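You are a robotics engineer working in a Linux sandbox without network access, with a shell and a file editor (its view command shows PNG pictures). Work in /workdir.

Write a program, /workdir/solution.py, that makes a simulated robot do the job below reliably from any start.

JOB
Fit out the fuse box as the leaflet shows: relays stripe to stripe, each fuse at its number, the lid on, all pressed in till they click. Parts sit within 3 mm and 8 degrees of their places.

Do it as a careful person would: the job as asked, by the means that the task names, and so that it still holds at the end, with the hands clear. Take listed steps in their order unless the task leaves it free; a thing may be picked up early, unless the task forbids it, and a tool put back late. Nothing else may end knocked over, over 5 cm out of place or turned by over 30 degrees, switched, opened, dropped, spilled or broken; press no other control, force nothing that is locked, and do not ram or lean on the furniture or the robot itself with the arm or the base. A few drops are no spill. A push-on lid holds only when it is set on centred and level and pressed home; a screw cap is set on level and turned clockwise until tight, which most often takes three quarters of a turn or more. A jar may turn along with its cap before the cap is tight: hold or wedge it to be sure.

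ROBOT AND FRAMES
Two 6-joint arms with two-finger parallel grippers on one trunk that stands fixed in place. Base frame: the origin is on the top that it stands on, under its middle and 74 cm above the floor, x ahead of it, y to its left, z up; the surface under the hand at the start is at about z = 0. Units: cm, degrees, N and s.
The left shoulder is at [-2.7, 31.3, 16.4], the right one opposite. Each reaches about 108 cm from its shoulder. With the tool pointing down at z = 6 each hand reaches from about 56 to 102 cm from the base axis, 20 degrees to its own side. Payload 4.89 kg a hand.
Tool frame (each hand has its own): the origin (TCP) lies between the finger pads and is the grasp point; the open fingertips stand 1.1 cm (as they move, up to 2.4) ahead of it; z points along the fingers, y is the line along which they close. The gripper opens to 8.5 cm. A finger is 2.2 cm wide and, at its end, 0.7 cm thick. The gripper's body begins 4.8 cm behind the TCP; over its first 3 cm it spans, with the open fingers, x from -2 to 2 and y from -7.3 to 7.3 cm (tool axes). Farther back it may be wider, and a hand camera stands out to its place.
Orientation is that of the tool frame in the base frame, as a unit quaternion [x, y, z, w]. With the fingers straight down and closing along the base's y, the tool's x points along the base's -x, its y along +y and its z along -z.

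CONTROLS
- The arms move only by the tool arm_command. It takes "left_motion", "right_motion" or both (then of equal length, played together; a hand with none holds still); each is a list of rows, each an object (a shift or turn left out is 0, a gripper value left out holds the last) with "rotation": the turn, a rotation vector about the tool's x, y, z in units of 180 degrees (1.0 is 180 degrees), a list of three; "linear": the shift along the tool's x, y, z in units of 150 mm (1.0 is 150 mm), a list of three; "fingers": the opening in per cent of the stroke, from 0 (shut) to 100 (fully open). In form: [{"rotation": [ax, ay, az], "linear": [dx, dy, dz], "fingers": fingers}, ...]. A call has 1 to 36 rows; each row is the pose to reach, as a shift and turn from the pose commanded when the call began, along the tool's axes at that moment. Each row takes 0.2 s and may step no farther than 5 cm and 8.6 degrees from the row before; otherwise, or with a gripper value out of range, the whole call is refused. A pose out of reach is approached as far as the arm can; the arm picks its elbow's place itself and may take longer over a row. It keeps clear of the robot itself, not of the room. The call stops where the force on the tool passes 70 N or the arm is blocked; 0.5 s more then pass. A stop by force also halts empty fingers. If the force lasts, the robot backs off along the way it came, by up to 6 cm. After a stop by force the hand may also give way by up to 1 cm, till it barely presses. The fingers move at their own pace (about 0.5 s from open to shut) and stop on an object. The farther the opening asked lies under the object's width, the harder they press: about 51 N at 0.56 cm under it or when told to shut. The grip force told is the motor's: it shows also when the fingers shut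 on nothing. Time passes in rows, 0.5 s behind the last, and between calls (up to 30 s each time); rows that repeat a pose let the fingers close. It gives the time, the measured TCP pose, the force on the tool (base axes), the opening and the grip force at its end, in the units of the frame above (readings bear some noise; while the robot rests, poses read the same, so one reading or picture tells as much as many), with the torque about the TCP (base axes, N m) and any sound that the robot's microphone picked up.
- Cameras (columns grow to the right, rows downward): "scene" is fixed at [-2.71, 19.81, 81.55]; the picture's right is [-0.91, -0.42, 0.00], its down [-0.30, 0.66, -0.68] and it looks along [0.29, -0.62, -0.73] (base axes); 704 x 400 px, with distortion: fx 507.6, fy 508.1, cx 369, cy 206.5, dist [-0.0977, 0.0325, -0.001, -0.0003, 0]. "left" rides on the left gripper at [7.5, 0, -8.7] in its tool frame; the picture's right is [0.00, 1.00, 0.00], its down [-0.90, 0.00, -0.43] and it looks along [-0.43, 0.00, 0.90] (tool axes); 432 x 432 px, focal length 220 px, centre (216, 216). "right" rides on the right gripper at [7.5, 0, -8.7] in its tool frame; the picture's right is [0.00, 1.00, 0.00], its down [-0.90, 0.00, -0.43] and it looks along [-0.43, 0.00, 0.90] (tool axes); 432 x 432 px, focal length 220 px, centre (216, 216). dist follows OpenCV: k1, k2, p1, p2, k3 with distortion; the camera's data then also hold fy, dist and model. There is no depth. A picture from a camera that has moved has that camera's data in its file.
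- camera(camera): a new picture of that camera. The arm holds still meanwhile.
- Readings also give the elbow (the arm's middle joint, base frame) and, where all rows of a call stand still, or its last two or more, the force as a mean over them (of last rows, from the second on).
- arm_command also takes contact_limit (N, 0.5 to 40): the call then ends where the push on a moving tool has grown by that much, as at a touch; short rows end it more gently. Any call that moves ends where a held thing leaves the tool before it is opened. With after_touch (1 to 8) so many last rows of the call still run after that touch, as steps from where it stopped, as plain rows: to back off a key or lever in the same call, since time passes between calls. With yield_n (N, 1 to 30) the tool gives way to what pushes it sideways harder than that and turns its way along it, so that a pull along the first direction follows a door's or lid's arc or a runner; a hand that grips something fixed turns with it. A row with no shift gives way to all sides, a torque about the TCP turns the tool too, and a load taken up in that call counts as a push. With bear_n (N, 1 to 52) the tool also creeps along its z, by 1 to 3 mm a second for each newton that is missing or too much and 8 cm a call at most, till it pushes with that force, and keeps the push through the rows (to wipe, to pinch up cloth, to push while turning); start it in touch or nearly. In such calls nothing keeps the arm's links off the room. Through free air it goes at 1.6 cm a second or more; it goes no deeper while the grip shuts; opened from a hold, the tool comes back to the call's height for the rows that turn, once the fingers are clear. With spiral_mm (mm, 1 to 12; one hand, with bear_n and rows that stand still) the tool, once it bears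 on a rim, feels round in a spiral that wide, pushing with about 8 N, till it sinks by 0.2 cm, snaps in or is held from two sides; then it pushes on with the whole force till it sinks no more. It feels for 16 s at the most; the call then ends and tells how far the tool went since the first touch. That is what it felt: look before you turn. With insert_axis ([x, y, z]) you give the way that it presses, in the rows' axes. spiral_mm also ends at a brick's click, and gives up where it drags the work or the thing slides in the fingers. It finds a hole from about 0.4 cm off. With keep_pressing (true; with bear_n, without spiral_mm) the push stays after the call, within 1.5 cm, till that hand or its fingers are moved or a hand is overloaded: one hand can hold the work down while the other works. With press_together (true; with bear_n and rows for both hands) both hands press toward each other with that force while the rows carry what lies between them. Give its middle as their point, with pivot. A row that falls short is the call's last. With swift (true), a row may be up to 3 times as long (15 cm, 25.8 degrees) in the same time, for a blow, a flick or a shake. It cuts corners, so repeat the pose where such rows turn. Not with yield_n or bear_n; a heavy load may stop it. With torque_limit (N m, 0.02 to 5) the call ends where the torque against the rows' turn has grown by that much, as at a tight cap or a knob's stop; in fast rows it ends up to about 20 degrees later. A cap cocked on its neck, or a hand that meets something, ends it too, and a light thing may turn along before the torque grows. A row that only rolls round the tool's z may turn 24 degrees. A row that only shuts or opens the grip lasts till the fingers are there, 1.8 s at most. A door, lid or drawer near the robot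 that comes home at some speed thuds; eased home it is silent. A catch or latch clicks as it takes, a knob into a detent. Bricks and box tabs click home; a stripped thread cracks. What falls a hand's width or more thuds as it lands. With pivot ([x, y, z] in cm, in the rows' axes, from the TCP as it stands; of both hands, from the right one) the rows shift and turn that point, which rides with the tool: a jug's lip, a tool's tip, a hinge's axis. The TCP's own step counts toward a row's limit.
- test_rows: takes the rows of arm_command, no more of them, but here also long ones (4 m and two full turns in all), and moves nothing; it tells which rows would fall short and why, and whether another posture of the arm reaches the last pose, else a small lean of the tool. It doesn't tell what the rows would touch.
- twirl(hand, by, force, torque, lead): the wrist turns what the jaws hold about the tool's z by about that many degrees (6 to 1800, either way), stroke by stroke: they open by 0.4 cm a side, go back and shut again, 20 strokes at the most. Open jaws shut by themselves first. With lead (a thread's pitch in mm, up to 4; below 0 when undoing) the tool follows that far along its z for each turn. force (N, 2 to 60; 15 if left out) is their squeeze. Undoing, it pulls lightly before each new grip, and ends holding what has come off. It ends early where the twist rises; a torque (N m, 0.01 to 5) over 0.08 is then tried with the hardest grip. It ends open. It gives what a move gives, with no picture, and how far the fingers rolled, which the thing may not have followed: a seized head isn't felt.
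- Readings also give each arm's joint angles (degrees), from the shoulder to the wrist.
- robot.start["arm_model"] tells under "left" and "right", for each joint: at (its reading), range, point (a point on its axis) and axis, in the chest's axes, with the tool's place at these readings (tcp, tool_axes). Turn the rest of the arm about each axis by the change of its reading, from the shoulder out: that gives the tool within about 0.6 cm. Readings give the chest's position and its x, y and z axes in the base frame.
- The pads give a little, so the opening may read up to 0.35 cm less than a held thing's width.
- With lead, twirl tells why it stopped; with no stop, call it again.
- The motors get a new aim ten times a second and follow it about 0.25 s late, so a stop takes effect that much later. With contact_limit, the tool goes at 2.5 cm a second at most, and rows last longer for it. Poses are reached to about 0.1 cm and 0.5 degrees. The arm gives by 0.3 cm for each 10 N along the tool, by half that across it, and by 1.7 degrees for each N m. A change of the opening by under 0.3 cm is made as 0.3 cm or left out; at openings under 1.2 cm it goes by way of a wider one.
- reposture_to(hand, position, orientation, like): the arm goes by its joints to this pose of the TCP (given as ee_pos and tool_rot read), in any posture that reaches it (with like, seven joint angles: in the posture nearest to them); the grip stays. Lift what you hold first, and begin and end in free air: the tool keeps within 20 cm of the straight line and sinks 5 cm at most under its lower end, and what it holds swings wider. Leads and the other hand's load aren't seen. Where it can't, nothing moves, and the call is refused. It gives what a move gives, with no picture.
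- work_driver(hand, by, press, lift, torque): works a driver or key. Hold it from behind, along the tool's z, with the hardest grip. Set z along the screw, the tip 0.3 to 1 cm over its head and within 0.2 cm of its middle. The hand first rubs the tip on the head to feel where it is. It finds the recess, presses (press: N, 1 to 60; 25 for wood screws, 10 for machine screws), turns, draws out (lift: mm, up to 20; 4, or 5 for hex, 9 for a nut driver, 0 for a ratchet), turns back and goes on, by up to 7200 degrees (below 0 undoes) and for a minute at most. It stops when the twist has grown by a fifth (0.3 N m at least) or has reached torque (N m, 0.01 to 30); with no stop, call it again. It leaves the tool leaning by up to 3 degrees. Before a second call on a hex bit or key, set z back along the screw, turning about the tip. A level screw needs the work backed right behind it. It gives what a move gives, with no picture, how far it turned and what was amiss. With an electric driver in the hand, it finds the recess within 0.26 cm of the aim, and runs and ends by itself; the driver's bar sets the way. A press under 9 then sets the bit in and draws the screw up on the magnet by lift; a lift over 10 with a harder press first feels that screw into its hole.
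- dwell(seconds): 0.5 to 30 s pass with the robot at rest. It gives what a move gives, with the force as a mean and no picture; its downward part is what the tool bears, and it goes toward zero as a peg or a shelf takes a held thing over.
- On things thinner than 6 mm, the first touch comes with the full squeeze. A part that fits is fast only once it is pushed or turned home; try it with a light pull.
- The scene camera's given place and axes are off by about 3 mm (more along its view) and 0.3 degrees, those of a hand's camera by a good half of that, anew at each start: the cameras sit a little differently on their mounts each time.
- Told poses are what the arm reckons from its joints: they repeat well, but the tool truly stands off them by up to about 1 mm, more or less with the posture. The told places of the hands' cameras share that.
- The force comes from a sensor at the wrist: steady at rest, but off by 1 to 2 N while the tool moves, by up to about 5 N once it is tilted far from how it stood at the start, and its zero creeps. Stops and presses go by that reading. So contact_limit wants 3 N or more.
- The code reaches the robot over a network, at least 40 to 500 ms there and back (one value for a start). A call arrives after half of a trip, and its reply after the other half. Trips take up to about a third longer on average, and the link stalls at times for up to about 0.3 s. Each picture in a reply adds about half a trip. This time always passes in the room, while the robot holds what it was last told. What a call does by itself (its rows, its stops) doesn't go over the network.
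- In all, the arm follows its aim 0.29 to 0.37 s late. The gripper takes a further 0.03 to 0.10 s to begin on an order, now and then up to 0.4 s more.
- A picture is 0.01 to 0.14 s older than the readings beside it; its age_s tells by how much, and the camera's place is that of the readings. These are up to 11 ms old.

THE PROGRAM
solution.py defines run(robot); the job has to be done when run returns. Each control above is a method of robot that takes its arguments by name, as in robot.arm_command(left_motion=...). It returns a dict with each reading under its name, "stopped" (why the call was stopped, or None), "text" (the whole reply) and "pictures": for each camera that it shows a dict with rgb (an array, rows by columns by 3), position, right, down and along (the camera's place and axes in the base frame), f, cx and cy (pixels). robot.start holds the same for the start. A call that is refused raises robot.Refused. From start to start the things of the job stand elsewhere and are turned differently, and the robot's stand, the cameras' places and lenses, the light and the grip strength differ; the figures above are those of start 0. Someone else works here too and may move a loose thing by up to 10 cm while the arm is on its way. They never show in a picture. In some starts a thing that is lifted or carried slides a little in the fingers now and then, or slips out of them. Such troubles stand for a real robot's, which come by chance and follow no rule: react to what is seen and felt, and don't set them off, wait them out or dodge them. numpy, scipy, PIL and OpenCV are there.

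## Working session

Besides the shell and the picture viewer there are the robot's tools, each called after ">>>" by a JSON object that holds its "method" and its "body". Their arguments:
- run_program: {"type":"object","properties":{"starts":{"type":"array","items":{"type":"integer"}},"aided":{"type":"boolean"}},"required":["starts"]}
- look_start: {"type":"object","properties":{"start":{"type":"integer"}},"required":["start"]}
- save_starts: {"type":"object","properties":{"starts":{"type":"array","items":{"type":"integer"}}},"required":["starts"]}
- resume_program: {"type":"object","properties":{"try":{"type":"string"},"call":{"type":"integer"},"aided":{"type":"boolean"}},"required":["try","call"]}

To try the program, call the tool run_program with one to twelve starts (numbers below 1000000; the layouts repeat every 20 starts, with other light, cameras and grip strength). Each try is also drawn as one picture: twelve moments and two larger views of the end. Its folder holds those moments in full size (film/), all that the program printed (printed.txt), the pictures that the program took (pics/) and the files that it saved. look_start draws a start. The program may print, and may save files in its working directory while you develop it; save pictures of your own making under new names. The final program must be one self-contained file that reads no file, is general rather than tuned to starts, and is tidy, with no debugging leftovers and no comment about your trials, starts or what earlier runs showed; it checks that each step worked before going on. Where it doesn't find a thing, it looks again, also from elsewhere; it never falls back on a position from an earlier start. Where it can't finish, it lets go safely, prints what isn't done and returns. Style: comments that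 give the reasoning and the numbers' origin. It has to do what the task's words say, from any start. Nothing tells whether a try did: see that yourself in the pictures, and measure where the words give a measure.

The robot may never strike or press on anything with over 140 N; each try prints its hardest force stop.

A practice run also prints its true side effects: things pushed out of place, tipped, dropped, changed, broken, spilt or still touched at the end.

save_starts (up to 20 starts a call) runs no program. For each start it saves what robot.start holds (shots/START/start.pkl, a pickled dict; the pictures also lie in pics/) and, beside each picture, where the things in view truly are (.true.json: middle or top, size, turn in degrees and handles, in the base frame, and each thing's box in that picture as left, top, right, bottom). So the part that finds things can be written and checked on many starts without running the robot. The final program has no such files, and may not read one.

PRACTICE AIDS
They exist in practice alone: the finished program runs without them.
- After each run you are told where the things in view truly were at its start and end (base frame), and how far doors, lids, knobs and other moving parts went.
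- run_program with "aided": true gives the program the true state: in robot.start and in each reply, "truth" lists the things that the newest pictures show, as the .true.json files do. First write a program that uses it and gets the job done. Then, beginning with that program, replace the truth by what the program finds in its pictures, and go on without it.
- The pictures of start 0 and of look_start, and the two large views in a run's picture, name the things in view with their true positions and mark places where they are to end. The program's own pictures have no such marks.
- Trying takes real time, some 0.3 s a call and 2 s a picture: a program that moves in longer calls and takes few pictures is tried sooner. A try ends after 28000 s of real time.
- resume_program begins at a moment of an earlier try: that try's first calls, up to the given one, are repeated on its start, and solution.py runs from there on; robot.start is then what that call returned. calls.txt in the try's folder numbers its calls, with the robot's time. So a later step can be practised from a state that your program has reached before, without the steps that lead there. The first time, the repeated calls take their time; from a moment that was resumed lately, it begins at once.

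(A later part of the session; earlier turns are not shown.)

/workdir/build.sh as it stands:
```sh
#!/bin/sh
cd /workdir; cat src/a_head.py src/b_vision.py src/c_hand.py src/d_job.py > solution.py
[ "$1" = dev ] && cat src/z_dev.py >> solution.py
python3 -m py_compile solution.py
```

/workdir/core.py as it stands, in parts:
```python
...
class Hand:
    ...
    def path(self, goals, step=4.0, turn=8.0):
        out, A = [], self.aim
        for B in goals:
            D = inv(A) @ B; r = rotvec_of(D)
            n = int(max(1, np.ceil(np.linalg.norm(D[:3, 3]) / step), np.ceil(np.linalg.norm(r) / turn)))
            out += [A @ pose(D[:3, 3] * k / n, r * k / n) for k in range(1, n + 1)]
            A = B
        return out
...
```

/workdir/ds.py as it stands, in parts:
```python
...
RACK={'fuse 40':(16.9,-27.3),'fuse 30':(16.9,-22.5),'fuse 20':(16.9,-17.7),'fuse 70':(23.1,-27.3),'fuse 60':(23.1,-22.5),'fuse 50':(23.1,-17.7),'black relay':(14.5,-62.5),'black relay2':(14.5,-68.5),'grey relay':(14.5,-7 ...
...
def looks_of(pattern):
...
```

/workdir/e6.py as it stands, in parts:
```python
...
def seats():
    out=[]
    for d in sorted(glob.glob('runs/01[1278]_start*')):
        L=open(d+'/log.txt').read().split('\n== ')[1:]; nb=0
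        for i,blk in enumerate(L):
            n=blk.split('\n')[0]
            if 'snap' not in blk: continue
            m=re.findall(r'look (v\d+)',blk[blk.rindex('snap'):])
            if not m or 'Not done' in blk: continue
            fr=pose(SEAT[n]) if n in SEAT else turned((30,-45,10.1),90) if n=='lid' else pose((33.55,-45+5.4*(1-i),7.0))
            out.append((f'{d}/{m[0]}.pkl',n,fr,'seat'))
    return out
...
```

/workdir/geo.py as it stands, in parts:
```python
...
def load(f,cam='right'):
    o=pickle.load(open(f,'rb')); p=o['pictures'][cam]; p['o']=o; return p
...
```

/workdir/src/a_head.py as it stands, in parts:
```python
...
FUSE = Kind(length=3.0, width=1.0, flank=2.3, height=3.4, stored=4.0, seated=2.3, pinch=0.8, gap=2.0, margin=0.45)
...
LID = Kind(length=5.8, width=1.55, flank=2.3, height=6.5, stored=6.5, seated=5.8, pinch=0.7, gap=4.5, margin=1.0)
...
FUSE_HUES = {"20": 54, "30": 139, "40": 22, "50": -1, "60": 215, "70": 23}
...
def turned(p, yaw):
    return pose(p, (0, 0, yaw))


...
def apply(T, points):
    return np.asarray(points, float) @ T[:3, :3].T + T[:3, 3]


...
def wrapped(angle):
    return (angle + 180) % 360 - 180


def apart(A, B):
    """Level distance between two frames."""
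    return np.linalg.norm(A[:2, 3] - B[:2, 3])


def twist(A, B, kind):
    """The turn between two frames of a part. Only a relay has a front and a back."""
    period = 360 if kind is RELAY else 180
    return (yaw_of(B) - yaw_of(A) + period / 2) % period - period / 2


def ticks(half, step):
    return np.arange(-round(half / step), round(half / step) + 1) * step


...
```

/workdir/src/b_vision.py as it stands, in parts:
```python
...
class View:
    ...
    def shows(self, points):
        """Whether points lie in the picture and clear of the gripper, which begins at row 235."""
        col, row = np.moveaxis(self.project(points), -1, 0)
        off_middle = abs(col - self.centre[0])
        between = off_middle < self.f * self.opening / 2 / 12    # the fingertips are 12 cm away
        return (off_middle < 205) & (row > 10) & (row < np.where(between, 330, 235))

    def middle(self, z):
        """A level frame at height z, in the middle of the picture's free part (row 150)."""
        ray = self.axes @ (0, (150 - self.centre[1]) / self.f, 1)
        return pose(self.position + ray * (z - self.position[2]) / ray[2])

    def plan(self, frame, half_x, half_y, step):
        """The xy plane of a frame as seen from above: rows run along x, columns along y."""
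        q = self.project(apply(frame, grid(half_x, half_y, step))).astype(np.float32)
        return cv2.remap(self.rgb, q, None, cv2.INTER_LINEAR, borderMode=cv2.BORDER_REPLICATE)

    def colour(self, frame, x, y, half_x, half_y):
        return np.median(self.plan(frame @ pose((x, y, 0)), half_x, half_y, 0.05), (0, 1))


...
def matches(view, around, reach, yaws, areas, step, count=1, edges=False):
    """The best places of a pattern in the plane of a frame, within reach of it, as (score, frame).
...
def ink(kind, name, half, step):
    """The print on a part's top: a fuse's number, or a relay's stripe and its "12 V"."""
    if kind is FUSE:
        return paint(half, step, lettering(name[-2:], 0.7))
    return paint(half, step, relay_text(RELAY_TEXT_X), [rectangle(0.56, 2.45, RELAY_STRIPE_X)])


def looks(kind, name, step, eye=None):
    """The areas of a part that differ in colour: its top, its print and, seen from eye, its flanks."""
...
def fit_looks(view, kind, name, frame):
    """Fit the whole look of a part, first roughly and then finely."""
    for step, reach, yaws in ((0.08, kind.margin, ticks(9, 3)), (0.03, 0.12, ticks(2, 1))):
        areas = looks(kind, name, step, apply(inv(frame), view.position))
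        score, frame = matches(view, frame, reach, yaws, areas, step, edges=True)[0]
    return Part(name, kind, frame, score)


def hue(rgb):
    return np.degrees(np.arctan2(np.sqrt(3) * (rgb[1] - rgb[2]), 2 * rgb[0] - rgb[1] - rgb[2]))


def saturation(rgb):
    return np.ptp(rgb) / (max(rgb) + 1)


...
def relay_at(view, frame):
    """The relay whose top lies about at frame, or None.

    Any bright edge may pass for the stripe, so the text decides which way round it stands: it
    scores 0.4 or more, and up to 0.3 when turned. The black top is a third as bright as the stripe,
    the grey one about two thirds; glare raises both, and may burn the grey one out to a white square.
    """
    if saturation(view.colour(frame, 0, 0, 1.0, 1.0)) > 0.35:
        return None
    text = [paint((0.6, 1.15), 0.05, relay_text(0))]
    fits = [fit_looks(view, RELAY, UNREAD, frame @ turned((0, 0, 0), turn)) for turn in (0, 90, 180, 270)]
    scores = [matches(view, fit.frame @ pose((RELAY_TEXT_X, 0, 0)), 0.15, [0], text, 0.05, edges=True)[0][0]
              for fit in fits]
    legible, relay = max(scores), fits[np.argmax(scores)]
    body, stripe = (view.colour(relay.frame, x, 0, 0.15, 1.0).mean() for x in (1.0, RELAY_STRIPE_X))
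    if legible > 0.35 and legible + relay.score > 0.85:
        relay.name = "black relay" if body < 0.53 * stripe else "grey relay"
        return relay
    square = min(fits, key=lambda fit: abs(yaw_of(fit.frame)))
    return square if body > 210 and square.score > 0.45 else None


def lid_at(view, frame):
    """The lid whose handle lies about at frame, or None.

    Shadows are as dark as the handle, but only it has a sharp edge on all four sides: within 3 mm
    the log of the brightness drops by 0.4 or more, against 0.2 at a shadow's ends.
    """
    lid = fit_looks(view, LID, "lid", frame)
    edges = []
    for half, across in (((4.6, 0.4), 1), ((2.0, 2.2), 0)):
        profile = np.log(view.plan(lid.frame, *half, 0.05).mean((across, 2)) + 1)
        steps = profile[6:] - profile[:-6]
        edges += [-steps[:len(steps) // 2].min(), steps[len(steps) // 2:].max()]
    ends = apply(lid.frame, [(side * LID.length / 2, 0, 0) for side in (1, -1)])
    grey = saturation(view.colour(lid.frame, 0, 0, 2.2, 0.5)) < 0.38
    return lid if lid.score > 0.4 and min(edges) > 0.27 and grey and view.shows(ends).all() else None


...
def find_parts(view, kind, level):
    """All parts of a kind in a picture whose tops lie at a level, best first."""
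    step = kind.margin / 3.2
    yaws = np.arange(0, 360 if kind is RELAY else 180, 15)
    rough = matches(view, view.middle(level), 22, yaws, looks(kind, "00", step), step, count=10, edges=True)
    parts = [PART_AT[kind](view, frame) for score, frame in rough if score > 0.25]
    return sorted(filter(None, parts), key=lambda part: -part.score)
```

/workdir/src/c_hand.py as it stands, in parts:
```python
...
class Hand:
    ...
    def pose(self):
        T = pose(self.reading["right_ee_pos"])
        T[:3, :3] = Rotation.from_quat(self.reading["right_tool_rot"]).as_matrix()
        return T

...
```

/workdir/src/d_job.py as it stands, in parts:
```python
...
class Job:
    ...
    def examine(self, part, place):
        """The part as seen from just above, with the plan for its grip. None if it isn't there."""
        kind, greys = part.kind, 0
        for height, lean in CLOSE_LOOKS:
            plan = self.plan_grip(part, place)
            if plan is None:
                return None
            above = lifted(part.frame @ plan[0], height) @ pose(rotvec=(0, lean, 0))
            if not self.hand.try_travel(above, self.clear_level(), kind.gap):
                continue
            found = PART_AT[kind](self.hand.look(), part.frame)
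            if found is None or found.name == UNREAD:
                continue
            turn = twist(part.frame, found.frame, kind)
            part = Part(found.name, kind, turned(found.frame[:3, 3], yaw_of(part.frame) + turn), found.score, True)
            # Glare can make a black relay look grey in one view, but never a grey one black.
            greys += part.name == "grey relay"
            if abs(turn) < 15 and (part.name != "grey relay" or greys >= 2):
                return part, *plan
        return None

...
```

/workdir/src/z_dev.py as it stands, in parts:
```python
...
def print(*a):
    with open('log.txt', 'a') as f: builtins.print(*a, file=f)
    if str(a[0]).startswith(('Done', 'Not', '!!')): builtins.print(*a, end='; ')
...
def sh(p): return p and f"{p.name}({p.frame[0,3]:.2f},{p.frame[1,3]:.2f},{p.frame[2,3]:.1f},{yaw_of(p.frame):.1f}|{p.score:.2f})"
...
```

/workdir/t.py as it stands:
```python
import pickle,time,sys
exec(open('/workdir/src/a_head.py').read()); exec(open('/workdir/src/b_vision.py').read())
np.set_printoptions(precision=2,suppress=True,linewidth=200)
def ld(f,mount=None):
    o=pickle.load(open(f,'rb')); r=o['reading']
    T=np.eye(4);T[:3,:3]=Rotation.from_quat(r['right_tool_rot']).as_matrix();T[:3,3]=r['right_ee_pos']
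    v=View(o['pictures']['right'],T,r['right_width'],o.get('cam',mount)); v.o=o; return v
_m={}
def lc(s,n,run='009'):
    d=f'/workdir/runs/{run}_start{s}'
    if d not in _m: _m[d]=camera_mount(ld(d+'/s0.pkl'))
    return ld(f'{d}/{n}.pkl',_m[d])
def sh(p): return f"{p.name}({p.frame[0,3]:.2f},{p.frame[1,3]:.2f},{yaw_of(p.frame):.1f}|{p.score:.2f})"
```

View /tmp/a.png

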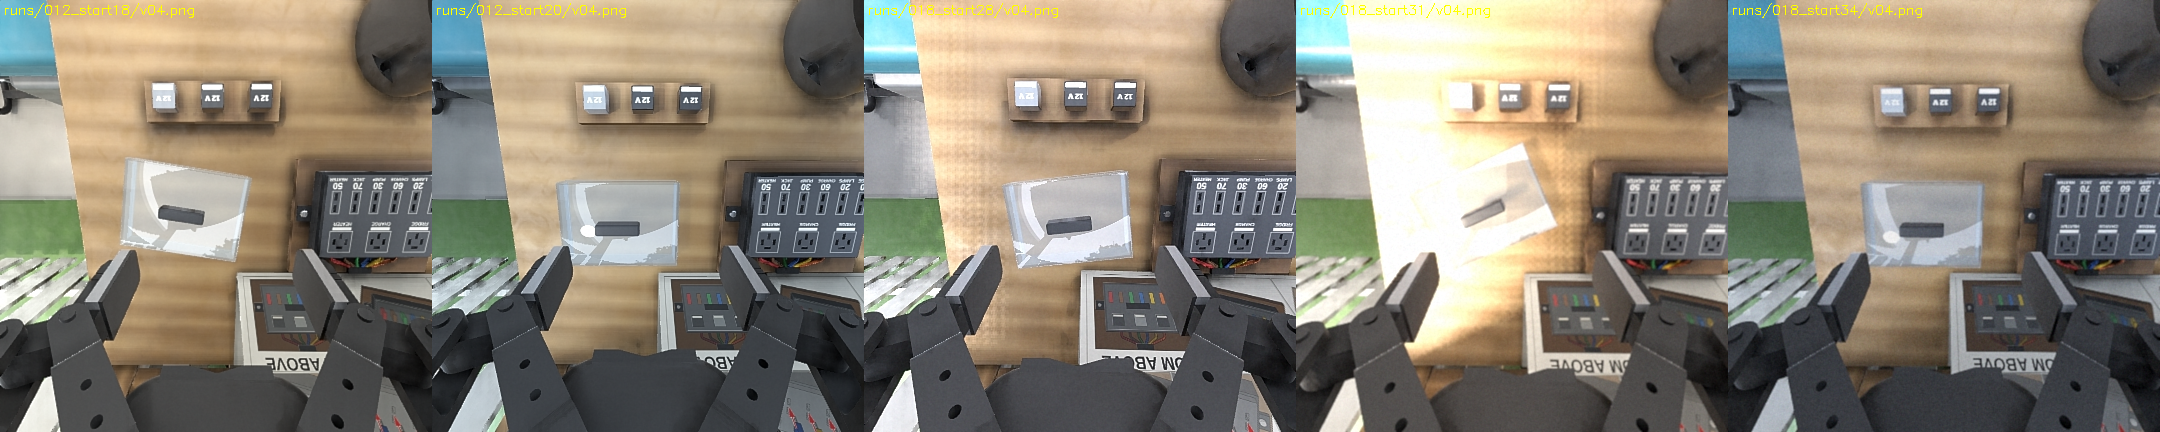

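```bash
cd /workdir && cat > e9.py <<'EOF'
from ds import *
for f,fr in [(f'018_start31/v{n:02d}',(29,-72,115)) for n in (4,9,13,17,18,22)]+[(f'020_start31/v{n:02d}',(29,-72,115)) for n in (2,4)]+[(f'018_start27/v{n:02d}',(27.1,-71.3,105)) for n in (4,9,12)]+[(f'018_start25/v{n:02d}',(25.5,-71.5,85)) for n in (4,9,12)]:
    v=ld(f'runs/{f}.pkl'); lid=fit_looks(v,LID,'lid',turned((*fr[:2],6.5),fr[2])); edges=[]
    for half, across in (((4.6, 0.4), 1), ((2.0, 2.2), 0)):
        profile = np.log(v.plan(lid.frame, *half, 0.05).mean((across, 2)) + 1)
        steps = profile[6:] - profile[:-6]
        edges += [-steps[:len(steps) // 2].min(), steps[len(steps) // 2:].max()]
    ends = apply(lid.frame, [(side * LID.length / 2, 0, 0) for side in (1, -1)])
    print(f,v.tool[:3,3].round(),sh(lid),np.array(edges),v.colour(lid.frame,0,0,2.2,.5),v.shows(ends))
EOF
python3 e9.py
```

```text
018_start31/v04 [ 28. -68.  24.] lid(28.98,-71.90,115.0|0.70) [0.11 0.4  0.35 0.36] [176.16 167.28 161.49] [ True  True]
018_start31/v09 [ 28. -68.  24.] lid(28.89,-71.84,115.0|0.63) [0.1  0.45 0.33 0.32] [182.37 173.38 167.82] [ True  True]
018_start31/v13 [ 28. -68.  24.] lid(28.99,-71.91,115.0|0.67) [0.16 0.38 0.37 0.48] [160.76 152.07 146.3 ] [ True  True]
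018_start31/v17 [ 31. -57.  17.] lid(29.00,-71.89,115.0|0.73) [0.26 0.67 0.66 0.46] [186.44 176.35 168.82] [ True  True]
018_start31/v18 [ 24. -78.  20.] lid(28.95,-72.02,115.0|0.61) [0.43 0.73 0.55 0.6 ] [125.97 120.28 117.93] [ True  True]
018_start31/v22 [ 44. -72.  34.] lid(29.14,-71.99,114.0|0.76) [0.27 0.41 0.57 0.42] [148.63 141.23 138.1 ] [ True  True]
020_start31/v02 [ 28. -68.  24.] lid(29.01,-71.94,116.0|0.71) [0.3  0.45 0.39 0.46] [135.   127.95 122.53] [ True  True]
020_start31/v04 [ 28. -68.  24.] lid(29.01,-71.94,116.0|0.70) [0.26 0.45 0.39 0.46] [142.45 135.85 130.83] [ True  True]
018_start27/v04 [ 28. -68.  24.] lid(27.06,-71.28,105.0|0.86) [0.35 0.49 0.37 0.4 ] [152.05 142.66 137.75] [ True  True]
018_start27/v09 [ 28. -68.  24.] lid(27.05,-71.23,105.0|0.84) [0.36 0.54 0.37 0.42] [150.68 141.3  136.37] [ True  True]
018_start27/v12 [ 24. -78.  20.] lid(27.02,-71.40,106.0|0.57) [0.31 0.55 0.53 0.46] [134.38 126.7  123.69] [ True  True]
018_start25/v04 [ 28. -68.  24.] lid(25.62,-71.40,85.0|0.70) [0.37 0.6  0.35 0.48] [129.88 132.1  128.18] [ True  True]
018_start25/v09 [ 28. -68.  24.] lid(25.59,-71.43,85.0|0.69) [0.36 0.53 0.36 0.48] [130.65 132.98 129.3 ] [ True  True]
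018_start25/v12 [ 24. -78.  20.] lid(25.58,-71.51,86.0|0.72) [0.38 0.61 0.48 0.54] [103.34 106.84 105.83] [ True  True]
```

```bash
cd /workdir && cat > e10.py <<'EOF'
from ds import *
import multiprocessing as mp,os
cv2.setNumThreads(1)
def job(f):
    v=ld(f); step=LID.margin/3.2; o=[]
    for s,fr in matches(v,v.middle(6.5),22,np.arange(0,180,15),looks(LID,'',step),step,count=10):
        lid=fit_looks(v,LID,'lid',fr); edges=[]
        for half, across in (((4.6, 0.4), 1), ((2.0, 2.2), 0)):
            profile = np.log(v.plan(lid.frame, *half, 0.05).mean((across, 2)) + 1)
            steps = profile[6:] - profile[:-6]
            edges += [-steps[:len(steps) // 2].min(), steps[len(steps) // 2:].max()]
        ends = apply(lid.frame, [(side * LID.length / 2, 0, 0) for side in (1, -1)])
        if v.shows(ends).all() and saturation(v.colour(lid.frame,0,0,2.2,.5))<0.38 and sorted(edges)[1]>0.2 and lid.score>0.3: o.append((f[5:],round(s,2),sh(lid),np.sort(edges),lid.score,lid.frame))
    return o
fs=[f for f in sorted(glob.glob('runs/01[28]_start*/v0[134].pkl')+[f'runs/018_start{s}/v{n:02d}.pkl' for s in (25,27,31) for n in range(7,24)]+glob.glob('runs/020_start*/v*.pkl')) if os.path.exists(f)]
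with mp.Pool(2) as P: R=sum(P.map(job,fs),[])
import collections
LIDS={}
for r in R:
    d=r[0].split('/')[0][4:]
    if r[0].endswith('v04.pkl') and r[0][:3]!='020' and r[4]>0.6 and 24<r[5][0,3]<34 and r[5][1,3]<-64: LIDS[d]=r[5]
T=[r for r in R if r[0].split('/')[0][4:] in LIDS and apart(r[5],LIDS[r[0].split('/')[0][4:]])<1]
print('true',len(T),np.percentile([r[4] for r in T],[0,5,20,50]),np.percentile([r[3][1] for r in T],[0,5,20,50]),len(LIDS))
for r in R:
    if not any(r is t for t in T):
        x,y=r[5][0,3]-30,r[5][1,3]+45
        if not(x>-5.8 and abs(y)<(20 if x>5.8 else 8.2)): print(*r[:4])
EOF
time python3 e10.py
```

```text
true 46 [0.47 0.62 0.67 0.72] [0.3  0.34 0.37 0.44] 18
012_start17/v01.pkl 0.57 lid(19.08,-32.99,-0.0|0.45) [0.06 0.22 0.29 0.83]
012_start17/v03.pkl 0.53 lid(26.39,-20.20,90.0|0.47) [0.02 0.21 0.23 0.91]
012_start19/v01.pkl 0.51 lid(19.24,-32.83,-0.0|0.42) [0.07 0.2  0.28 0.85]
012_start19/v03.pkl 0.55 lid(26.42,-20.00,90.0|0.49) [0.03 0.2  0.21 0.91]
012_start20/v01.pkl 0.55 lid(19.22,-32.92,-0.0|0.39) [0.08 0.27 0.32 0.78]
012_start20/v03.pkl 0.52 lid(26.42,-20.17,90.0|0.51) [0.02 0.22 0.25 0.9 ]
012_start21/v01.pkl 0.54 lid(19.23,-32.87,-0.0|0.42) [0.05 0.23 0.24 0.83]
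012_start22/v01.pkl 0.55 lid(19.24,-32.91,-0.0|0.41) [0.1  0.3  0.3  0.82]
018_start23/v01.pkl 0.53 lid(20.76,-32.93,-0.0|0.39) [0.08 0.24 0.26 0.77]
018_start25/v01.pkl 0.5 lid(19.25,-32.92,-0.0|0.43) [0.1  0.25 0.3  0.75]
018_start25/v07.pkl 0.55 lid(19.35,-32.90,-0.0|0.40) [0.09 0.22 0.25 0.75]
018_start25/v07.pkl 0.53 lid(17.63,-56.34,-0.0|0.38) [0.38 0.41 0.48 0.74]
018_start25/v12.pkl 0.37 lid(8.81,-88.06,-0.0|0.39) [0.08 0.29 0.52 0.84]
018_start25/v17.pkl 0.58 lid(17.70,-56.37,-0.0|0.38) [0.37 0.45 0.48 0.69]
018_start25/v17.pkl 0.54 lid(21.04,-32.96,-0.0|0.35) [0.12 0.26 0.27 0.82]
018_start25/v18.pkl 0.48 lid(26.37,-20.17,90.0|0.44) [0.07 0.2  0.21 0.8 ]
018_start25/v20.pkl 0.4 lid(25.65,-70.30,86.0|0.52) [0.26 0.43 0.68 1.17]
018_start26/v01.pkl 0.58 lid(19.10,-32.89,-0.0|0.43) [0.08 0.21 0.31 0.87]
018_start27/v12.pkl 0.49 lid(8.61,-88.09,-0.0|0.35) [0.05 0.22 0.32 0.48]
018_start27/v15.pkl 0.54 lid(27.74,-69.96,106.0|0.34) [0.17 0.47 0.56 0.68]
018_start28/v01.pkl 0.5 lid(19.30,-32.82,-0.0|0.40) [0.13 0.27 0.35 0.84]
018_start28/v01.pkl 0.44 lid(21.52,-32.85,-0.0|0.35) [0.13 0.2  0.3  1.01]
018_start29/v01.pkl 0.56 lid(19.23,-32.94,-0.0|0.43) [0.09 0.22 0.27 0.77]
018_start29/v03.pkl 0.49 lid(26.36,-20.03,90.0|0.49) [0.03 0.2  0.23 1.  ]
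018_start30/v01.pkl 0.57 lid(19.19,-32.83,-0.0|0.41) [0.08 0.21 0.24 0.71]
018_start30/v01.pkl 0.38 lid(30.07,-53.82,-0.0|0.31) [0.13 0.2  0.27 0.74]
018_start31/v17.pkl 0.46 lid(28.49,-70.50,114.0|0.44) [0.26 0.49 0.68 0.77]
018_start31/v18.pkl 0.49 lid(8.53,-88.05,-0.0|0.35) [0.05 0.25 0.45 0.59]
018_start32/v01.pkl 0.58 lid(19.37,-32.94,-0.0|0.42) [0.03 0.24 0.25 0.83]
018_start34/v01.pkl 0.56 lid(20.58,-32.90,-0.0|0.36) [0.1  0.25 0.26 0.73]
020_start25/v01.pkl 0.56 lid(19.31,-32.94,-0.0|0.40) [0.1  0.24 0.26 0.73]
020_start25/v05.pkl 0.57 lid(24.01,-71.60,85.0|0.62) [0.49 0.77 1.   1.06]
020_start27/v05.pkl 0.51 lid(25.45,-71.63,105.0|0.55) [0.33 0.81 0.87 0.88]
020_start27/v12.pkl 0.49 lid(25.56,-71.34,105.0|0.57) [0.53 0.63 1.13 1.15]
real	2m12.986s
user	4m6.642s
sys	0m3.460s
```

```bash
cd /workdir && python3 - <<'EOF'
p='src/b_vision.py'; s=open(p).read()
s=s.replace('''    return square if body > 210 and square.score > 0.45 else None''','''    return square if square.score > 0.45 and view.colour(square.frame, 0, 0, 1.0, 1.0).mean() > 210 else None''')
s=s.replace('''    Shadows are as dark as the handle, but only it has a sharp edge on all four sides: within 3 mm
    the log of the brightness drops by 0.4 or more, against 0.2 at a shadow's ends.''','''    Shadows are as dark as the handle, but only it has sharp edges all round: within 3 mm the log of
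    the brightness drops by 0.35 or more, against 0.2 at a shadow's. Glare may wipe one side out.''')
s=s.replace("lid.score > 0.4 and min(edges) > 0.27 and","lid.score > 0.45 and sorted(edges)[1] > 0.28 and")
s=s.replace('''    rough = matches(view, view.middle(level), 22, yaws, looks(kind, "00", step), step, count=10, edges=True)
''','''    # The handle's edges are too few to find it by; it stands out as a dark patch.
    rough = matches(view, view.middle(level), 22, yaws, looks(kind, "00", step), step, 10, edges=kind is not LID)
''')
open(p,'w').write(s)
p='src/d_job.py'; s=open(p).read()
s=s.replace('''            turn = twist(part.frame, found.frame, kind)
            part =''','''            # Only a look from right above it is exact enough.
            turn = twist(part.frame, found.frame, kind)
            centred = apart(part.frame, found.frame) < 0.5 and abs(turn) < 7
            part =''')
s=s.replace('''if abs(turn) < 15 and (part.name''','''if centred and (part.name''')
open(p,'w').write(s)
EOF
./build.sh dev
```

```text
(no output)
```

>>> {"method": "run_program", "body": {"starts": [25,27,31]}}

```text
start 25: the program ran to its end; ended at 346 s after 166 calls; force stops 0; side effects: none; picture: runs/021_start25/film.png
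truly, at the start (base frame, cm): orange fuse middle [16.9, -27.3, 2.3], turned -90.0 degrees; yellow fuse middle [16.9, -17.7, 2.3], turned -90.0 degrees; blue fuse middle [23.1, -22.5, 2.3], turned -90.0 degrees; green fuse middle [16.9, -22.5, 2.3], turned -90.0 degrees; brown fuse middle [23.1, -27.3, 2.3], turned -90.0 degrees; red fuse middle [23.1, -17.7, 2.3], turned -90.0 degrees; grey relay middle [14.5, -74.5, 2.6], turned -90.0 degrees; black relay middle [14.5, -68.5, 2.6], turned -90.0 degrees; fuse box lid middle [25.5, -71.5, 3.3], turned -95.0 degrees; leaflet middle [50.1, -45.0, 13.3], turned -90.0 degrees; ball mast middle [26.5, 3.0, 5.3], turned -90.0 degrees; brass finial middle [27.5, 10.0, 2.1], turned -90.0 degrees; vane arrow middle [35.0, 19.5, 2.5], turned -90.0 degrees; vane bearing middle [18.5, 3.0, 0.5], turned -90.0 degrees; compass cover middle [20.0, 10.0, 0.6], turned -90.0 degrees; east arm middle [27.9, 24.2, 4.3], turned -90.0 degrees
truly, at the end (base frame, cm): orange fuse middle [27.8, -38.3, 4.9], turned -90.0 degrees; yellow fuse middle [27.8, -41.0, 4.9], turned -90.0 degrees; blue fuse middle [27.8, -43.7, 4.9], turned -90.0 degrees; green fuse middle [27.8, -46.4, 4.9], turned -90.0 degrees; brown fuse middle [27.8, -49.1, 4.9], turned -90.0 degrees; red fuse middle [27.8, -51.8, 4.9], turned -90.0 degrees; black relay middle [33.5, -39.6, 5.2], turned -90.0 degrees; grey relay middle [33.5, -45.0, 5.2], turned -90.0 degrees; black relay middle [33.5, -50.4, 5.2], turned -90.0 degrees; fuse box lid middle [30.0, -45.0, 6.9], turned -90.0 degrees; leaflet middle [50.1, -45.0, 13.3], turned -90.0 degrees; vane arrow middle [35.0, 19.5, 2.5], turned -90.0 degrees; east arm middle [27.9, 24.2, 4.3], turned -90.0 degrees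; brass finial middle [27.5, 10.0, 2.1], turned -90.0 degrees; ball mast middle [26.5, 3.0, 5.3], turned -90.0 degrees; leaflet middle [49.1, 47.0, 13.3], turned -90.0 degrees
!! no click 45; !! renamed relay in glare > grey relay for grey relay; !! no click 45; Done: three relays, six fuses and the lid have clicked in.;

start 27: the program ran to its end; ended at 285 s after 225 calls; force stops 0; side effects: none; picture: runs/021_start27/film.png
truly, at the start (base frame, cm): orange fuse middle [16.9, -27.3, 2.3], turned -90.0 degrees; yellow fuse middle [16.9, -17.7, 2.3], turned -90.0 degrees; blue fuse middle [23.1, -22.5, 2.3], turned -90.0 degrees; green fuse middle [16.9, -22.5, 2.3], turned -90.0 degrees; brown fuse middle [23.1, -27.3, 2.3], turned -90.0 degrees; red fuse middle [23.1, -17.7, 2.3], turned -90.0 degrees; black relay middle [14.5, -62.5, 2.6], turned -90.0 degrees; grey relay middle [14.5, -74.5, 2.6], turned -90.0 degrees; black relay middle [14.5, -68.5, 2.6], turned -90.0 degrees; fuse box lid middle [27.1, -71.3, 3.3], turned -75.0 degrees; ball mast middle [26.5, 3.0, 5.3], turned -90.0 degrees; brass finial middle [27.5, 10.0, 2.1], turned -90.0 degrees; vane bearing middle [18.5, 3.0, 0.5], turned -90.0 degrees; vane arrow middle [35.0, 19.5, 2.5], turned -90.0 degrees; compass cover middle [20.0, 10.0, 0.6], turned -90.0 degrees; east arm middle [27.9, 24.2, 4.3], turned -90.0 degrees
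truly, at the end (base frame, cm): orange fuse middle [27.8, -38.2, 4.9], turned -90.0 degrees; yellow fuse middle [27.8, -41.0, 4.9], turned -90.0 degrees; blue fuse middle [23.1, -22.5, 2.3], turned -90.0 degrees; green fuse middle [16.9, -22.5, 2.3], turned -90.0 degrees; brown fuse middle [23.1, -27.3, 2.3], turned -90.0 degrees; red fuse middle [23.1, -17.7, 2.3], turned -90.0 degrees; black relay middle [33.5, -39.6, 5.2], turned -90.0 degrees; grey relay middle [33.5, -45.0, 5.2], turned -90.0 degrees; black relay middle [33.5, -50.4, 5.2], turned -90.0 degrees; fuse box lid middle [30.1, -77.4, 3.3], turned -81.0 degrees; leaflet middle [50.1, -45.0, 13.3], turned -90.0 degrees; vane arrow middle [35.0, 19.5, 2.5], turned -90.0 degrees; ball mast middle [26.5, 3.0, 5.3], turned -90.0 degrees; brass finial middle [27.5, 10.0, 2.1], turned -90.0 degrees; east arm middle [27.9, 24.2, 4.3], turned -90.0 degrees; west arm middle [22.3, 23.3, 4.3], turned -90.0 degrees
!! renamed grey relay > black relay for grey relay; !! renamed relay in glare > grey relay for grey relay; !! renamed fuse 60 > fuse 60 for fuse 20; !! renamed fuse 70 > fuse 70 for fuse 20; !! renamed fuse 30 > fuse 30 for fuse 20; !! renamed fuse 50 > fuse 50 for fuse 20; !! renamed fuse 70 > fuse 70 for fuse 20; !! renamed fuse 30 > fuse 30 for fuse 20; !! gone fuse 40(16.79,-29.50,4.0,180.0|0.56); !! gone fuse 20(17.35,-67.33,4.0,-91.0|0.47); Not done: the fuse 20 isn't seen in its place. Still to fit: fuse 20, fuse 30, fuse 50, fuse 60, fuse 70, lid.;

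start 31: the program ran to its end; ended at 319 s after 171 calls; force stops 0; side effects: none; picture: runs/021_start31/film.png
truly, at the start (base frame, cm): orange fuse middle [16.9, -27.3, 2.3], turned -90.0 degrees; yellow fuse middle [16.9, -17.7, 2.3], turned -90.0 degrees; blue fuse middle [23.1, -22.5, 2.3], turned -90.0 degrees; green fuse middle [16.9, -22.5, 2.3], turned -90.0 degrees; brown fuse middle [23.1, -27.3, 2.3], turned -90.0 degrees; red fuse middle [23.1, -17.7, 2.3], turned -90.0 degrees; black relay middle [14.5, -62.5, 2.6], turned -90.0 degrees; grey relay middle [14.5, -74.5, 2.6], turned -90.0 degrees; black relay middle [14.5, -68.5, 2.6], turned -90.0 degrees; fuse box lid middle [29.0, -72.0, 3.3], turned -65.0 degrees; ball mast middle [26.5, 3.0, 5.3], turned -90.0 degrees; brass finial middle [27.5, 10.0, 2.1], turned -90.0 degrees; vane arrow middle [35.0, 19.5, 2.5], turned -90.0 degrees; vane bearing middle [18.5, 3.0, 0.5], turned -90.0 degrees; compass cover middle [20.0, 10.0, 0.6], turned -90.0 degrees; east arm middle [27.9, 24.2, 4.3], turned -90.0 degrees
truly, at the end (base frame, cm): orange fuse middle [27.8, -38.2, 4.9], turned -90.0 degrees; yellow fuse middle [27.8, -40.9, 4.9], turned -90.0 degrees; blue fuse middle [27.8, -43.6, 4.9], turned -90.0 degrees; green fuse middle [27.8, -46.3, 4.9], turned -90.0 degrees; brown fuse middle [27.8, -49.0, 4.9], turned -90.0 degrees; red fuse middle [27.8, -51.8, 4.9], turned -90.0 degrees; black relay middle [33.5, -39.6, 5.2], turned -90.0 degrees; grey relay middle [33.5, -45.0, 5.2], turned -90.0 degrees; black relay middle [33.5, -50.4, 5.2], turned -90.0 degrees; fuse box lid middle [30.0, -45.0, 6.9], turned -90.0 degrees; leaflet middle [50.1, -45.0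, 13.3], turned -90.0 degrees; vane arrow middle [35.0, 19.5, 2.5], turned -90.0 degrees; east arm middle [27.9, 24.2, 4.3], turned -90.0 degrees; ball mast middle [26.5, 3.0, 5.3], turned -90.0 degrees; brass finial middle [27.5, 10.0, 2.1], turned -90.0 degrees; west arm middle [22.3, 23.3, 4.3], turned -90.0 degrees
!! no click 45; !! renamed grey relay > black relay for grey relay; !! renamed relay in glare > grey relay for grey relay; Done: three relays, six fuses and the lid have clicked in.;
```

```bash
cd /workdir && sed -n '/== fuse 20/,$p' runs/021_start27/log.txt | grep -v "^  [0-9]*s n" | cut -c1-150 | tr '\n' ';' | sed 's/  */ /g'; echo; cat > e9.py <<'EOF'
from ds import *
import os
fs=sorted(glob.glob('runs/021_start27/v*.pkl')); ims=[]
for f,p in [(fs[2],(16.9,-17.7,4.0))]+[(f,(16.9,-17.7,4.0)) for f in fs[20:-3] if ld(f).shows(np.array((16.9,-17.7,4.0)))][-5:]+[(f,(27.85,-40.95,6.6)) for f in fs[-3:]]:
    v=ld(f); fr=pose(p); body=(v.colour(fr,1,0,.2,.2)+v.colour(fr,-1,0,.2,.2))/2
    l=matches(v,fr,0.5,np.add.outer((0,180),ticks(10,5)).ravel(),[ink(FUSE,'20',(1.3,.35),.05)],.05)[0][0]
    print(f,body,round(hue(body)),round(saturation(body),2),round(l,2),sh(fit_looks(v,FUSE,'20',fr)))
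    ims.append(v.plan(fr,2.5,2,0.02)[...,::-1].astype(np.uint8))
cv2.imwrite('/tmp/a.png',np.hstack(ims))
EOF
python3 e9.py
```

```text
== fuse 20; plan fuse 60(23.22,-22.57,4.0,-0.0|0.81) lean 10 yaws 0 0; look v18 [ 23.51 -22.52 9.04] ; reads fuse 60(23.12,-22.44,4.0,-1.0|0.80); close fuse 60(23.12,-22.44,4.0,-1.0|0.80);!! renamed fuse 60 > fuse 60 for fuse 20; plan fuse 70(23.20,-27.33,4.0,-1.0|0.77) lean 10 yaws -1 0; look v19 [ 23.46 -27.32 9.24] ; reads fuse 70(23.13,-27.25,4.0,-1.0|0.73); close fuse 70(23.13,-27.25,4.0,-1.0|0.73);!! renamed fuse 70 > fuse 70 for fuse 20; plan fuse 30(16.99,-22.40,4.0,-0.0|0.74) lean 10 yaws 0 0; look v20 [ 17.26 -22.42 9.16] ; reads fuse 30(16.94,-22.47,4.0,1.0|0.74); close fuse 30(16.94,-22.47,4.0,1.0|0.74);!! renamed fuse 30 > fuse 30 for fuse 20; plan fuse 50(23.14,-17.65,4.0,1.0|0.73) lean 10 yaws 1 0; look v21 [ 23.44 -17.61 9.17] ; reads fuse 50(23.14,-17.65,4.0,-0.0|0.76); close fuse 50(23.14,-17.65,4.0,-0.0|0.76);!! renamed fuse 50 > fuse 50 for fuse 20; look v22 [ 32.9 -45.04 21.9 ] [ 7.3 -0.01 -8.63]; plan fuse 70(23.19,-27.34,4.0,-1.0|0.73) lean 10 yaws -1 0; look v23 [ 23.52 -27.33 9.19] ; reads fuse 70(23.14,-27.26,4.0,-1.0|0.75); close fuse 70(23.14,-27.26,4.0,-1.0|0.75);!! renamed fuse 70 > fuse 70 for fuse 20; look v24 [ 28.04 -22.03 19.97] [ 7.28 -0.02 -8.63]; plan fuse 30(17.00,-22.41,4.0,-0.0|0.76) lean 10 yaws 0 0; look v25 [ 17.21 -22.43 9.16] ; reads fuse 30(16.90,-22.46,4.0,-0.0|0.74); close fuse 30(16.90,-22.46,4.0,-0.0|0.74);!! renamed fuse 30 > fuse 30 for fuse 20; out of reach; out of reach; plan fuse 40(16.79,-29.50,4.0,180.0|0.56) lean 38 yaws 0 0; look v26 [ 17.71 -29.47 8.94] ; reads None; out of reach; out of reach; plan fuse 40(16.79,-29.50,4.0,180.0|0.56) lean 38 yaws 0 0; look v27 [ 17.73 -29.48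 9.33] ; reads None; out of reach; out of reach; plan fuse 40(16.79,-29.50,4.0,180.0|0.56) lean 38 yaws 0 0; look v28 [ 17.74 -29.5 9.44] ; reads None; out of reach; out of reach; plan fuse 40(16.79,-29.50,4.0,180.0|0.56) lean 38 yaws 0 0; look v29 [ 17.66 -29.47 12.32] ; reads None; out of reach; out of reach; plan fuse 40(16.79,-29.50,4.0,180.0|0.56) lean 38 yaws 0 0; look v30 [ 17.74 -29.55 7.94] ; reads None; out of reach; out of reach; plan fuse 40(16.79,-29.50,4.0,180.0|0.56) lean 38 yaws 0 0; look v31 [ 17.64 -29.51 16.34] ; reads None;!! gone fuse 40(16.79,-29.50,4.0,180.0|0.56); look v32 [ 27.92 -68.06 24.01] [ 7.34 -0.02 -8.69]; look v33 [ 31.06 -56.93 17. ] [ 7.33 -0.02 -8.7 ]; out of reach; plan fuse 20(17.35,-67.33,4.0,-91.0|0.47) lean 10 yaws -91 0; look v34 [ 17.24 -67.59 9.12] ; reads None; out of reach; plan fuse 20(17.35,-67.33,4.0,-91.0|0.47) lean 10 yaws -91 0; look v35 [ 17.46 -67.5 9.75] ; reads None; out of reach; plan fuse 20(17.35,-67.33,4.0,-91.0|0.47) lean 10 yaws -91 0; look v36 [ 17.28 -67.6 9.6 ] ; reads None; out of reach; plan fuse 20(17.35,-67.33,4.0,-91.0|0.47) lean 10 yaws -91 0; look v37 [ 17.35 -67.63 12.76] ; reads None; out of reach; plan fuse 20(17.35,-67.33,4.0,-91.0|0.47) lean 10 yaws -91 0; look v38 [ 17.32 -67.55 8.18] ; reads None; out of reach; plan fuse 20(17.35,-67.33,4.0,-91.0|0.47) lean 10 yaws -91 0; look v39 [ 17.33 -67.63 16.63] ; reads None;!! gone fuse 20(17.35,-67.33,4.0,-91.0|0.47); look v40 [ 24.06 -78. 20.09] [ 7.32 -0. -8.69]; look v41 [ 37.96 -73.93 27.94] [ 7.32 -0.01 -8.69]; look v42 [ 31.08 -33.08 16.94] [ 7.33 0. -8.68]; plan fuse 20(17.07,-17.75,4.0,1.0|0.77) lean 10 yaws 1 0; look v43 [ 17.42 -17.69 9.1 ] ; reads None; plan fuse 20(17.07,-17.75,4.0,1.0|0.77) lean 10 yaws 1 0; look v44 [ 17.33 -17.78 9.67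] ; reads fuse 20(16.89,-17.68,4.0,0.0|0.82); close fuse 20(16.89,-17.68,4.0,-0.0|0.82); look v45 [ 28.18 -40.96 11.72] ; reads None; look v46 [ 28.17 -40.95 15.21] ; reads None; look v47 [ 28.15 -41.03 19.21] ; reads None;Not done: the fuse 20 isn't seen in its place. Still to fit: fuse 20, fuse 30, fuse 50, fuse 60, fuse 70, lid.;
runs/021_start27/v03.pkl [254.94 254.76 171.19] 60 0.33 0.47 20(17.01,-17.67,-0.0|0.85)
runs/021_start27/v24.pkl [255.   254.94 155.78] 60 0.39 0.43 20(17.01,-17.70,1.0|0.83)
runs/021_start27/v25.pkl [254.78 254.87 145.25] 60 0.43 0.75 20(16.87,-17.73,-0.0|0.72)
runs/021_start27/v42.pkl [254.97 254.84 146.54] 60 0.42 0.6 20(17.09,-17.73,1.0|0.77)
runs/021_start27/v43.pkl [254.94 254.75 141.32] 60 0.44 0.37 20(16.93,-17.65,-1.0|0.68)
runs/021_start27/v44.pkl [254.9  254.83 146.5 ] 60 0.42 0.64 20(16.90,-17.67,-0.0|0.82)
runs/021_start27/v45.pkl [199.43 157.43  21.48] 47 0.89 0.51 20(27.82,-40.92,1.0|0.79)
runs/021_start27/v46.pkl [251.02 208.89  47.61] 49 0.81 0.5 20(27.88,-40.95,-0.0|0.91)
runs/021_start27/v47.pkl [241.89 194.44  46.14] 47 0.81 0.38 20(27.90,-40.98,-0.0|0.87)
```

View /tmp/a.png

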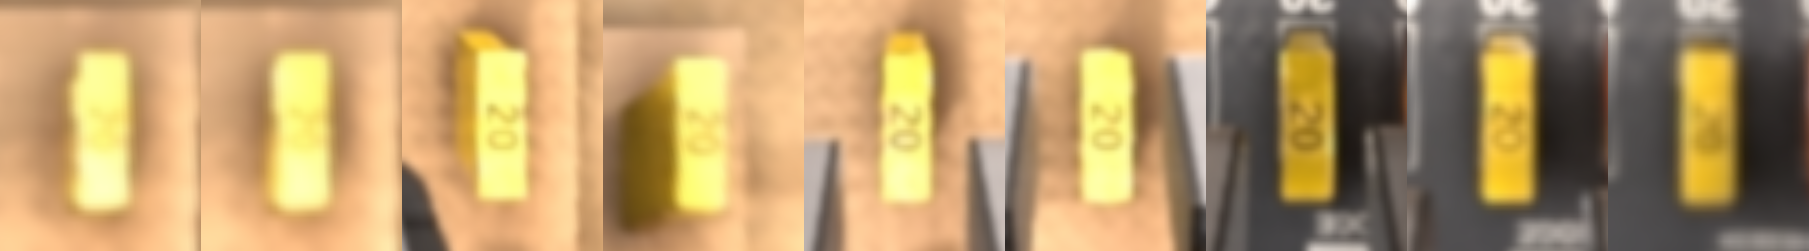

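```bash
cd /workdir && cat > e11.py <<'EOF'
from ds import *
import multiprocessing as mp,os
cv2.setNumThreads(1)
src=open('e6.py').read(); exec(src[src.index('SEAT='):src.index('def job')].replace("01[1278]","0[12][1278]"))
NUM=list(FUSE_HUES); PR={n:[ink(FUSE,n,(1.0,.35),.05)] for n in NUM}
def ana(v,fr):
    p=fit_looks(v,FUSE,'00',fr); body=(v.colour(p.frame,1,0,.2,.2)+v.colour(p.frame,-1,0,.2,.2))/2
    o=dict(score=p.score,hue=hue(body),sat=saturation(body),xy=p.frame[:2,3],d=(p.frame-fr)[:2,3],yaw=twist(fr,p.frame,FUSE))
    if o['sat']>0.2 and p.score>0.4:
        for e in(0,1): o[f'pr{e}']={n:matches(v,p.frame,0.15,(0,180),PR[n],0.05,edges=e)[0][0] for n in NUM}
    return o
def job(d):
    f,n,fr,w=d; v=ld(f)
    if w!='far': return [dict(f=f,n=n,w=w,**ana(v,fr))]
    step=FUSE.margin/3.2; out=[]
    for s,fr in matches(v,v.middle(4),22,np.arange(0,180,15),looks(FUSE,'00',step),step,10,edges=True):
        x,y=fr[0,3]-30,fr[1,3]+45
        if x>-5.8 and abs(y)<(20 if x>5.8 else 8.2): continue
        n=min(RACK,key=lambda n:np.hypot(*(fr[:2,3]-RACK[n]))); n=n if np.hypot(*(fr[:2,3]-RACK[n]))<0.8 and 'fuse' in n else 'none'
        out.append(dict(f=f,n=n,w=w,rough=s,**ana(v,fr)))
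    return out
D=[d for d in seats()+[(*d,'close') for d in looks_of('runs/0[12][1278]_start*')] if d[1].startswith(('fuse','none fuse'))]+[(f'runs/021_start27/v{n}.pkl','fuse 20',pose((27.85,-40.95,6.6)),'seat') for n in(45,46,47)]
D+=[(f,None,None,'far') for f in glob.glob('runs/0[12][128]_start*/v0[134].pkl')+[f'runs/021_start27/v{n}.pkl' for n in (22,24,32,33,40,41,42)]]
with mp.Pool(2) as P: R=sum(P.map(job,D,4),[])
pickle.dump(R,open('/tmp/R11.pkl','wb'))
EOF
cat > e11b.py <<'EOF'
from t import *
R=pickle.load(open('/tmp/R11.pkl','rb')); pc=lambda a,q:np.percentile(a,q)
for w in('far','close','seat'):
  for n in FUSE_HUES:
    S=[r for r in R if r['w']==w and r['n']=='fuse '+n and r['sat']>0.2 and 'pr0' in r]; miss=[r for r in R if r['w']==w and r['n']=='fuse '+n and not(r['sat']>0.2 and 'pr0' in r)]
    print(w,n,len(S),len(miss),'score',pc([r['score'] for r in S],[0,10]),'hue',pc([wrapped(r['hue']-FUSE_HUES[n]) for r in S],[0,100]).round(),'sat',pc([r['sat'] for r in S],[0,100]),*[f"e{e} pr {pc([r[f'pr{e}'][n] for r in S],[0,10])} lead {pc([r[f'pr{e}'][n]-max(x for k,x in r[f'pr{e}'].items() if k!=n and abs(wrapped(FUSE_HUES[k]-FUSE_HUES[n]))<40) if n not in ('30','60') else 1 for r in S],[0,10])}" for e in(0,1)])
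F=[r for r in R if r['n'].startswith('none') and 'pr0' in r and min(abs(wrapped(r['hue']-h)) for h in FUSE_HUES.values())<25]
print(len(F))
for r in sorted(F,key=lambda r:-r['score']-max(r['pr1'].values()))[:14]: print(r['f'][5:],r['xy'],round(r['score'],2),round(r['hue']),round(r['sat'],2),round(max(r['pr0'].values()),2),round(max(r['pr1'].values()),2))
print('max score',max(r['score'] for r in F))
print('rough true',pc([r['rough'] for r in R if r['w']=='far' and r['n']!='none'],[0,5,50]))
EOF
time python3 e11.py; python3 e11b.py
```

```text
far 20 23 0 score [0.77 0.82] hue [-2.  7.] sat [0.32 0.74] e0 pr [0.45 0.56] lead [-0.02 -0.01] e1 pr [0.35 0.39] lead [-0.04 -0.03]
far 30 44 0 score [0.71 0.74] hue [-10.   7.] sat [0.43 0.65] e0 pr [0.77 0.8 ] lead [1. 1.] e1 pr [0.63 0.66] lead [1. 1.]
far 40 44 0 score [0.61 0.66] hue [-5.  7.] sat [0.47 0.82] e0 pr [0.79 0.8 ] lead [0.02 0.03] e1 pr [0.65 0.66] lead [0.06 0.09]
far 50 23 0 score [0.7  0.75] hue [-2.  3.] sat [0.6  0.73] e0 pr [0.8  0.81] lead [0.05 0.06] e1 pr [0.6  0.63] lead [0.04 0.07]
far 60 46 0 score [0.72 0.77] hue [-7.  5.] sat [0.53 0.77] e0 pr [0.75 0.79] lead [1. 1.] e1 pr [0.61 0.64] lead [1. 1.]
far 70 47 0 score [0.58 0.7 ] hue [-3.  3.] sat [0.35 0.58] e0 pr [0.73 0.77] lead [-0.06 -0.03] e1 pr [0.54 0.59] lead [-0.07 -0.01]
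close 20 21 0 score [0.68 0.74] hue [-2.  8.] sat [0.42 0.83] e0 pr [0.46 0.69] lead [0.02 0.06] e1 pr [0.52 0.62] lead [0.03 0.05]
close 30 21 0 score [0.71 0.76] hue [-10.   3.] sat [0.54 0.68] e0 pr [0.83 0.89] lead [1. 1.] e1 pr [0.75 0.79] lead [1. 1.]
close 40 20 0 score [0.78 0.79] hue [-2.  4.] sat [0.73 0.81] e0 pr [0.86 0.86] lead [0.08 0.11] e1 pr [0.77 0.79] lead [0.14 0.17]
close 50 20 0 score [0.74 0.74] hue [-1.  2.] sat [0.65 0.76] e0 pr [0.86 0.9 ] lead [0.09 0.1 ] e1 pr [0.77 0.82] lead [0.15 0.17]
close 60 20 0 score [0.78 0.8 ] hue [-5.  2.] sat [0.62 0.79] e0 pr [0.84 0.89] lead [1. 1.] e1 pr [0.7  0.81] lead [1. 1.]
close 70 21 0 score [0.6  0.61] hue [-0.  3.] sat [0.48 0.6 ] e0 pr [0.84 0.86] lead [-0.    0.05] e1 pr [0.75 0.78] lead [0.01 0.04]
seat 20 23 0 score [0.74 0.79] hue [-7. -1.] sat [0.8  0.94] e0 pr [0.41 0.52] lead [-0.08  0.02] e1 pr [0.34 0.45] lead [-0.03  0.04]
seat 30 20 0 score [0.73 0.75] hue [-7.  2.] sat [0.64 0.73] e0 pr [0.88 0.9 ] lead [1. 1.] e1 pr [0.8  0.81] lead [1. 1.]
seat 40 21 0 score [0.72 0.72] hue [-2.  1.] sat [0.74 0.81] e0 pr [0.87 0.87] lead [0.09 0.11] e1 pr [0.78 0.79] lead [0.16 0.18]
seat 50 20 0 score [0.77 0.78] hue [-1.  1.] sat [0.71 0.77] e0 pr [0.89 0.9 ] lead [0.1  0.11] e1 pr [0.81 0.84] lead [0.18 0.2 ]
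seat 60 20 0 score [0.79 0.81] hue [2. 5.] sat [0.72 0.79] e0 pr [0.88 0.88] lead [1. 1.] e1 pr [0.79 0.82] lead [1. 1.]
seat 70 20 0 score [0.57 0.61] hue [-0.  3.] sat [0.5  0.63] e0 pr [0.86 0.88] lead [0.09 0.1 ] e1 pr [0.78 0.82] lead [0.1  0.11]
204
021_start25/v04.pkl [ 29.51 -55.8 ] 0.5 28 0.2 0.64 0.58
018_start27/v04.pkl [ 29.57 -55.92] 0.53 24 0.27 0.64 0.54
021_start27/v24.pkl [ 16.79 -29.5 ] 0.56 31 0.45 0.6 0.41
012_start18/v01.pkl [ 15.88 -31.29] 0.56 33 0.38 0.34 0.32
018_start31/v01.pkl [ 17.34 -66.79] 0.54 30 0.42 0.54 0.33
018_start33/v03.pkl [ 16.72 -29.51] 0.52 32 0.4 0.41 0.33
018_start23/v01.pkl [ 15.78 -31.23] 0.54 37 0.33 0.33 0.31
018_start34/v01.pkl [ 15.76 -31.22] 0.53 33 0.3 0.28 0.32
021_start31/v03.pkl [ 16.69 -29.58] 0.54 31 0.41 0.37 0.3
021_start27/v40.pkl [ 13.15 -69.02] 0.48 29 0.4 0.5 0.35
012_start22/v01.pkl [ 15.76 -31.28] 0.53 33 0.3 0.26 0.3
018_start24/v01.pkl [ 15.85 -31.36] 0.52 30 0.4 0.27 0.3
018_start32/v03.pkl [ 25.47 -27.53] 0.56 28 0.38 0.22 0.25
012_start21/v01.pkl [ 16.34 -58.79] 0.68 36 0.25 0.06 0.11
max score 0.7057123780250549
rough true [0.41 0.46 0.7 ]
real	1m7.763s
user	2m8.582s
sys	0m2.767s
```

```bash
cd /workdir && cat > e9.py <<'EOF'
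from ds import *
R=pickle.load(open('/tmp/R11.pkl','rb')); ims=[]
S=sorted([r for r in R if r['w']=='close' and r['n']=='fuse 70'],key=lambda r:r['pr1']['70']-r['pr1']['40'])[:5]+sorted([r for r in R if r['w']=='close' and r['n']=='fuse 40'],key=lambda r:r['sat'])[:2]
for r in S:
    v=ld(r['f']); fr=pose((*RACK[r['n']],4)); o=[]
    for yaws,e,h in ((np.add.outer((0,180),ticks(10,5)).ravel(),False,1.3),((0,180),True,0.8),((0,180),True,1.3)):
        o.append([round(matches(v,fr,0.3,yaws,[ink(FUSE,n,(h,.35),.05)],.05,edges=e)[0][0],2) for n in('70','40')])
    print(r['f'],round(r['sat'],2),round(r['yaw']),round(r['pr1']['70'],2),round(r['pr1']['40'],2),o); ims.append(v.plan(fr,2.,1.5,0.015)[...,::-1].astype(np.uint8))
cv2.imwrite('/tmp/a.png',np.hstack(ims))
EOF
python3 e9.py
```

```text
runs/018_start33/v19.pkl 0.57 -7 0.78 0.59 [[0.91, 0.77], [0.86, 0.53], [0.82, 0.56]]
runs/021_start27/v23.pkl 0.56 -2 0.75 0.56 [[0.84, 0.77], [0.81, 0.54], [0.71, 0.54]]
runs/018_start32/v19.pkl 0.56 -5 0.79 0.59 [[0.92, 0.77], [0.88, 0.54], [0.84, 0.58]]
runs/021_start27/v19.pkl 0.53 -2 0.75 0.53 [[0.83, 0.75], [0.78, 0.49], [0.69, 0.51]]
runs/017_start22/v19.pkl 0.54 -4 0.81 0.58 [[0.91, 0.75], [0.87, 0.55], [0.84, 0.59]]
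runs/021_start27/v16.pkl 0.73 0 0.47 0.77 [[0.7, 0.86], [0.44, 0.75], [0.45, 0.72]]
runs/018_start32/v11.pkl 0.74 0 0.45 0.8 [[0.69, 0.91], [0.44, 0.8], [0.46, 0.78]]
```

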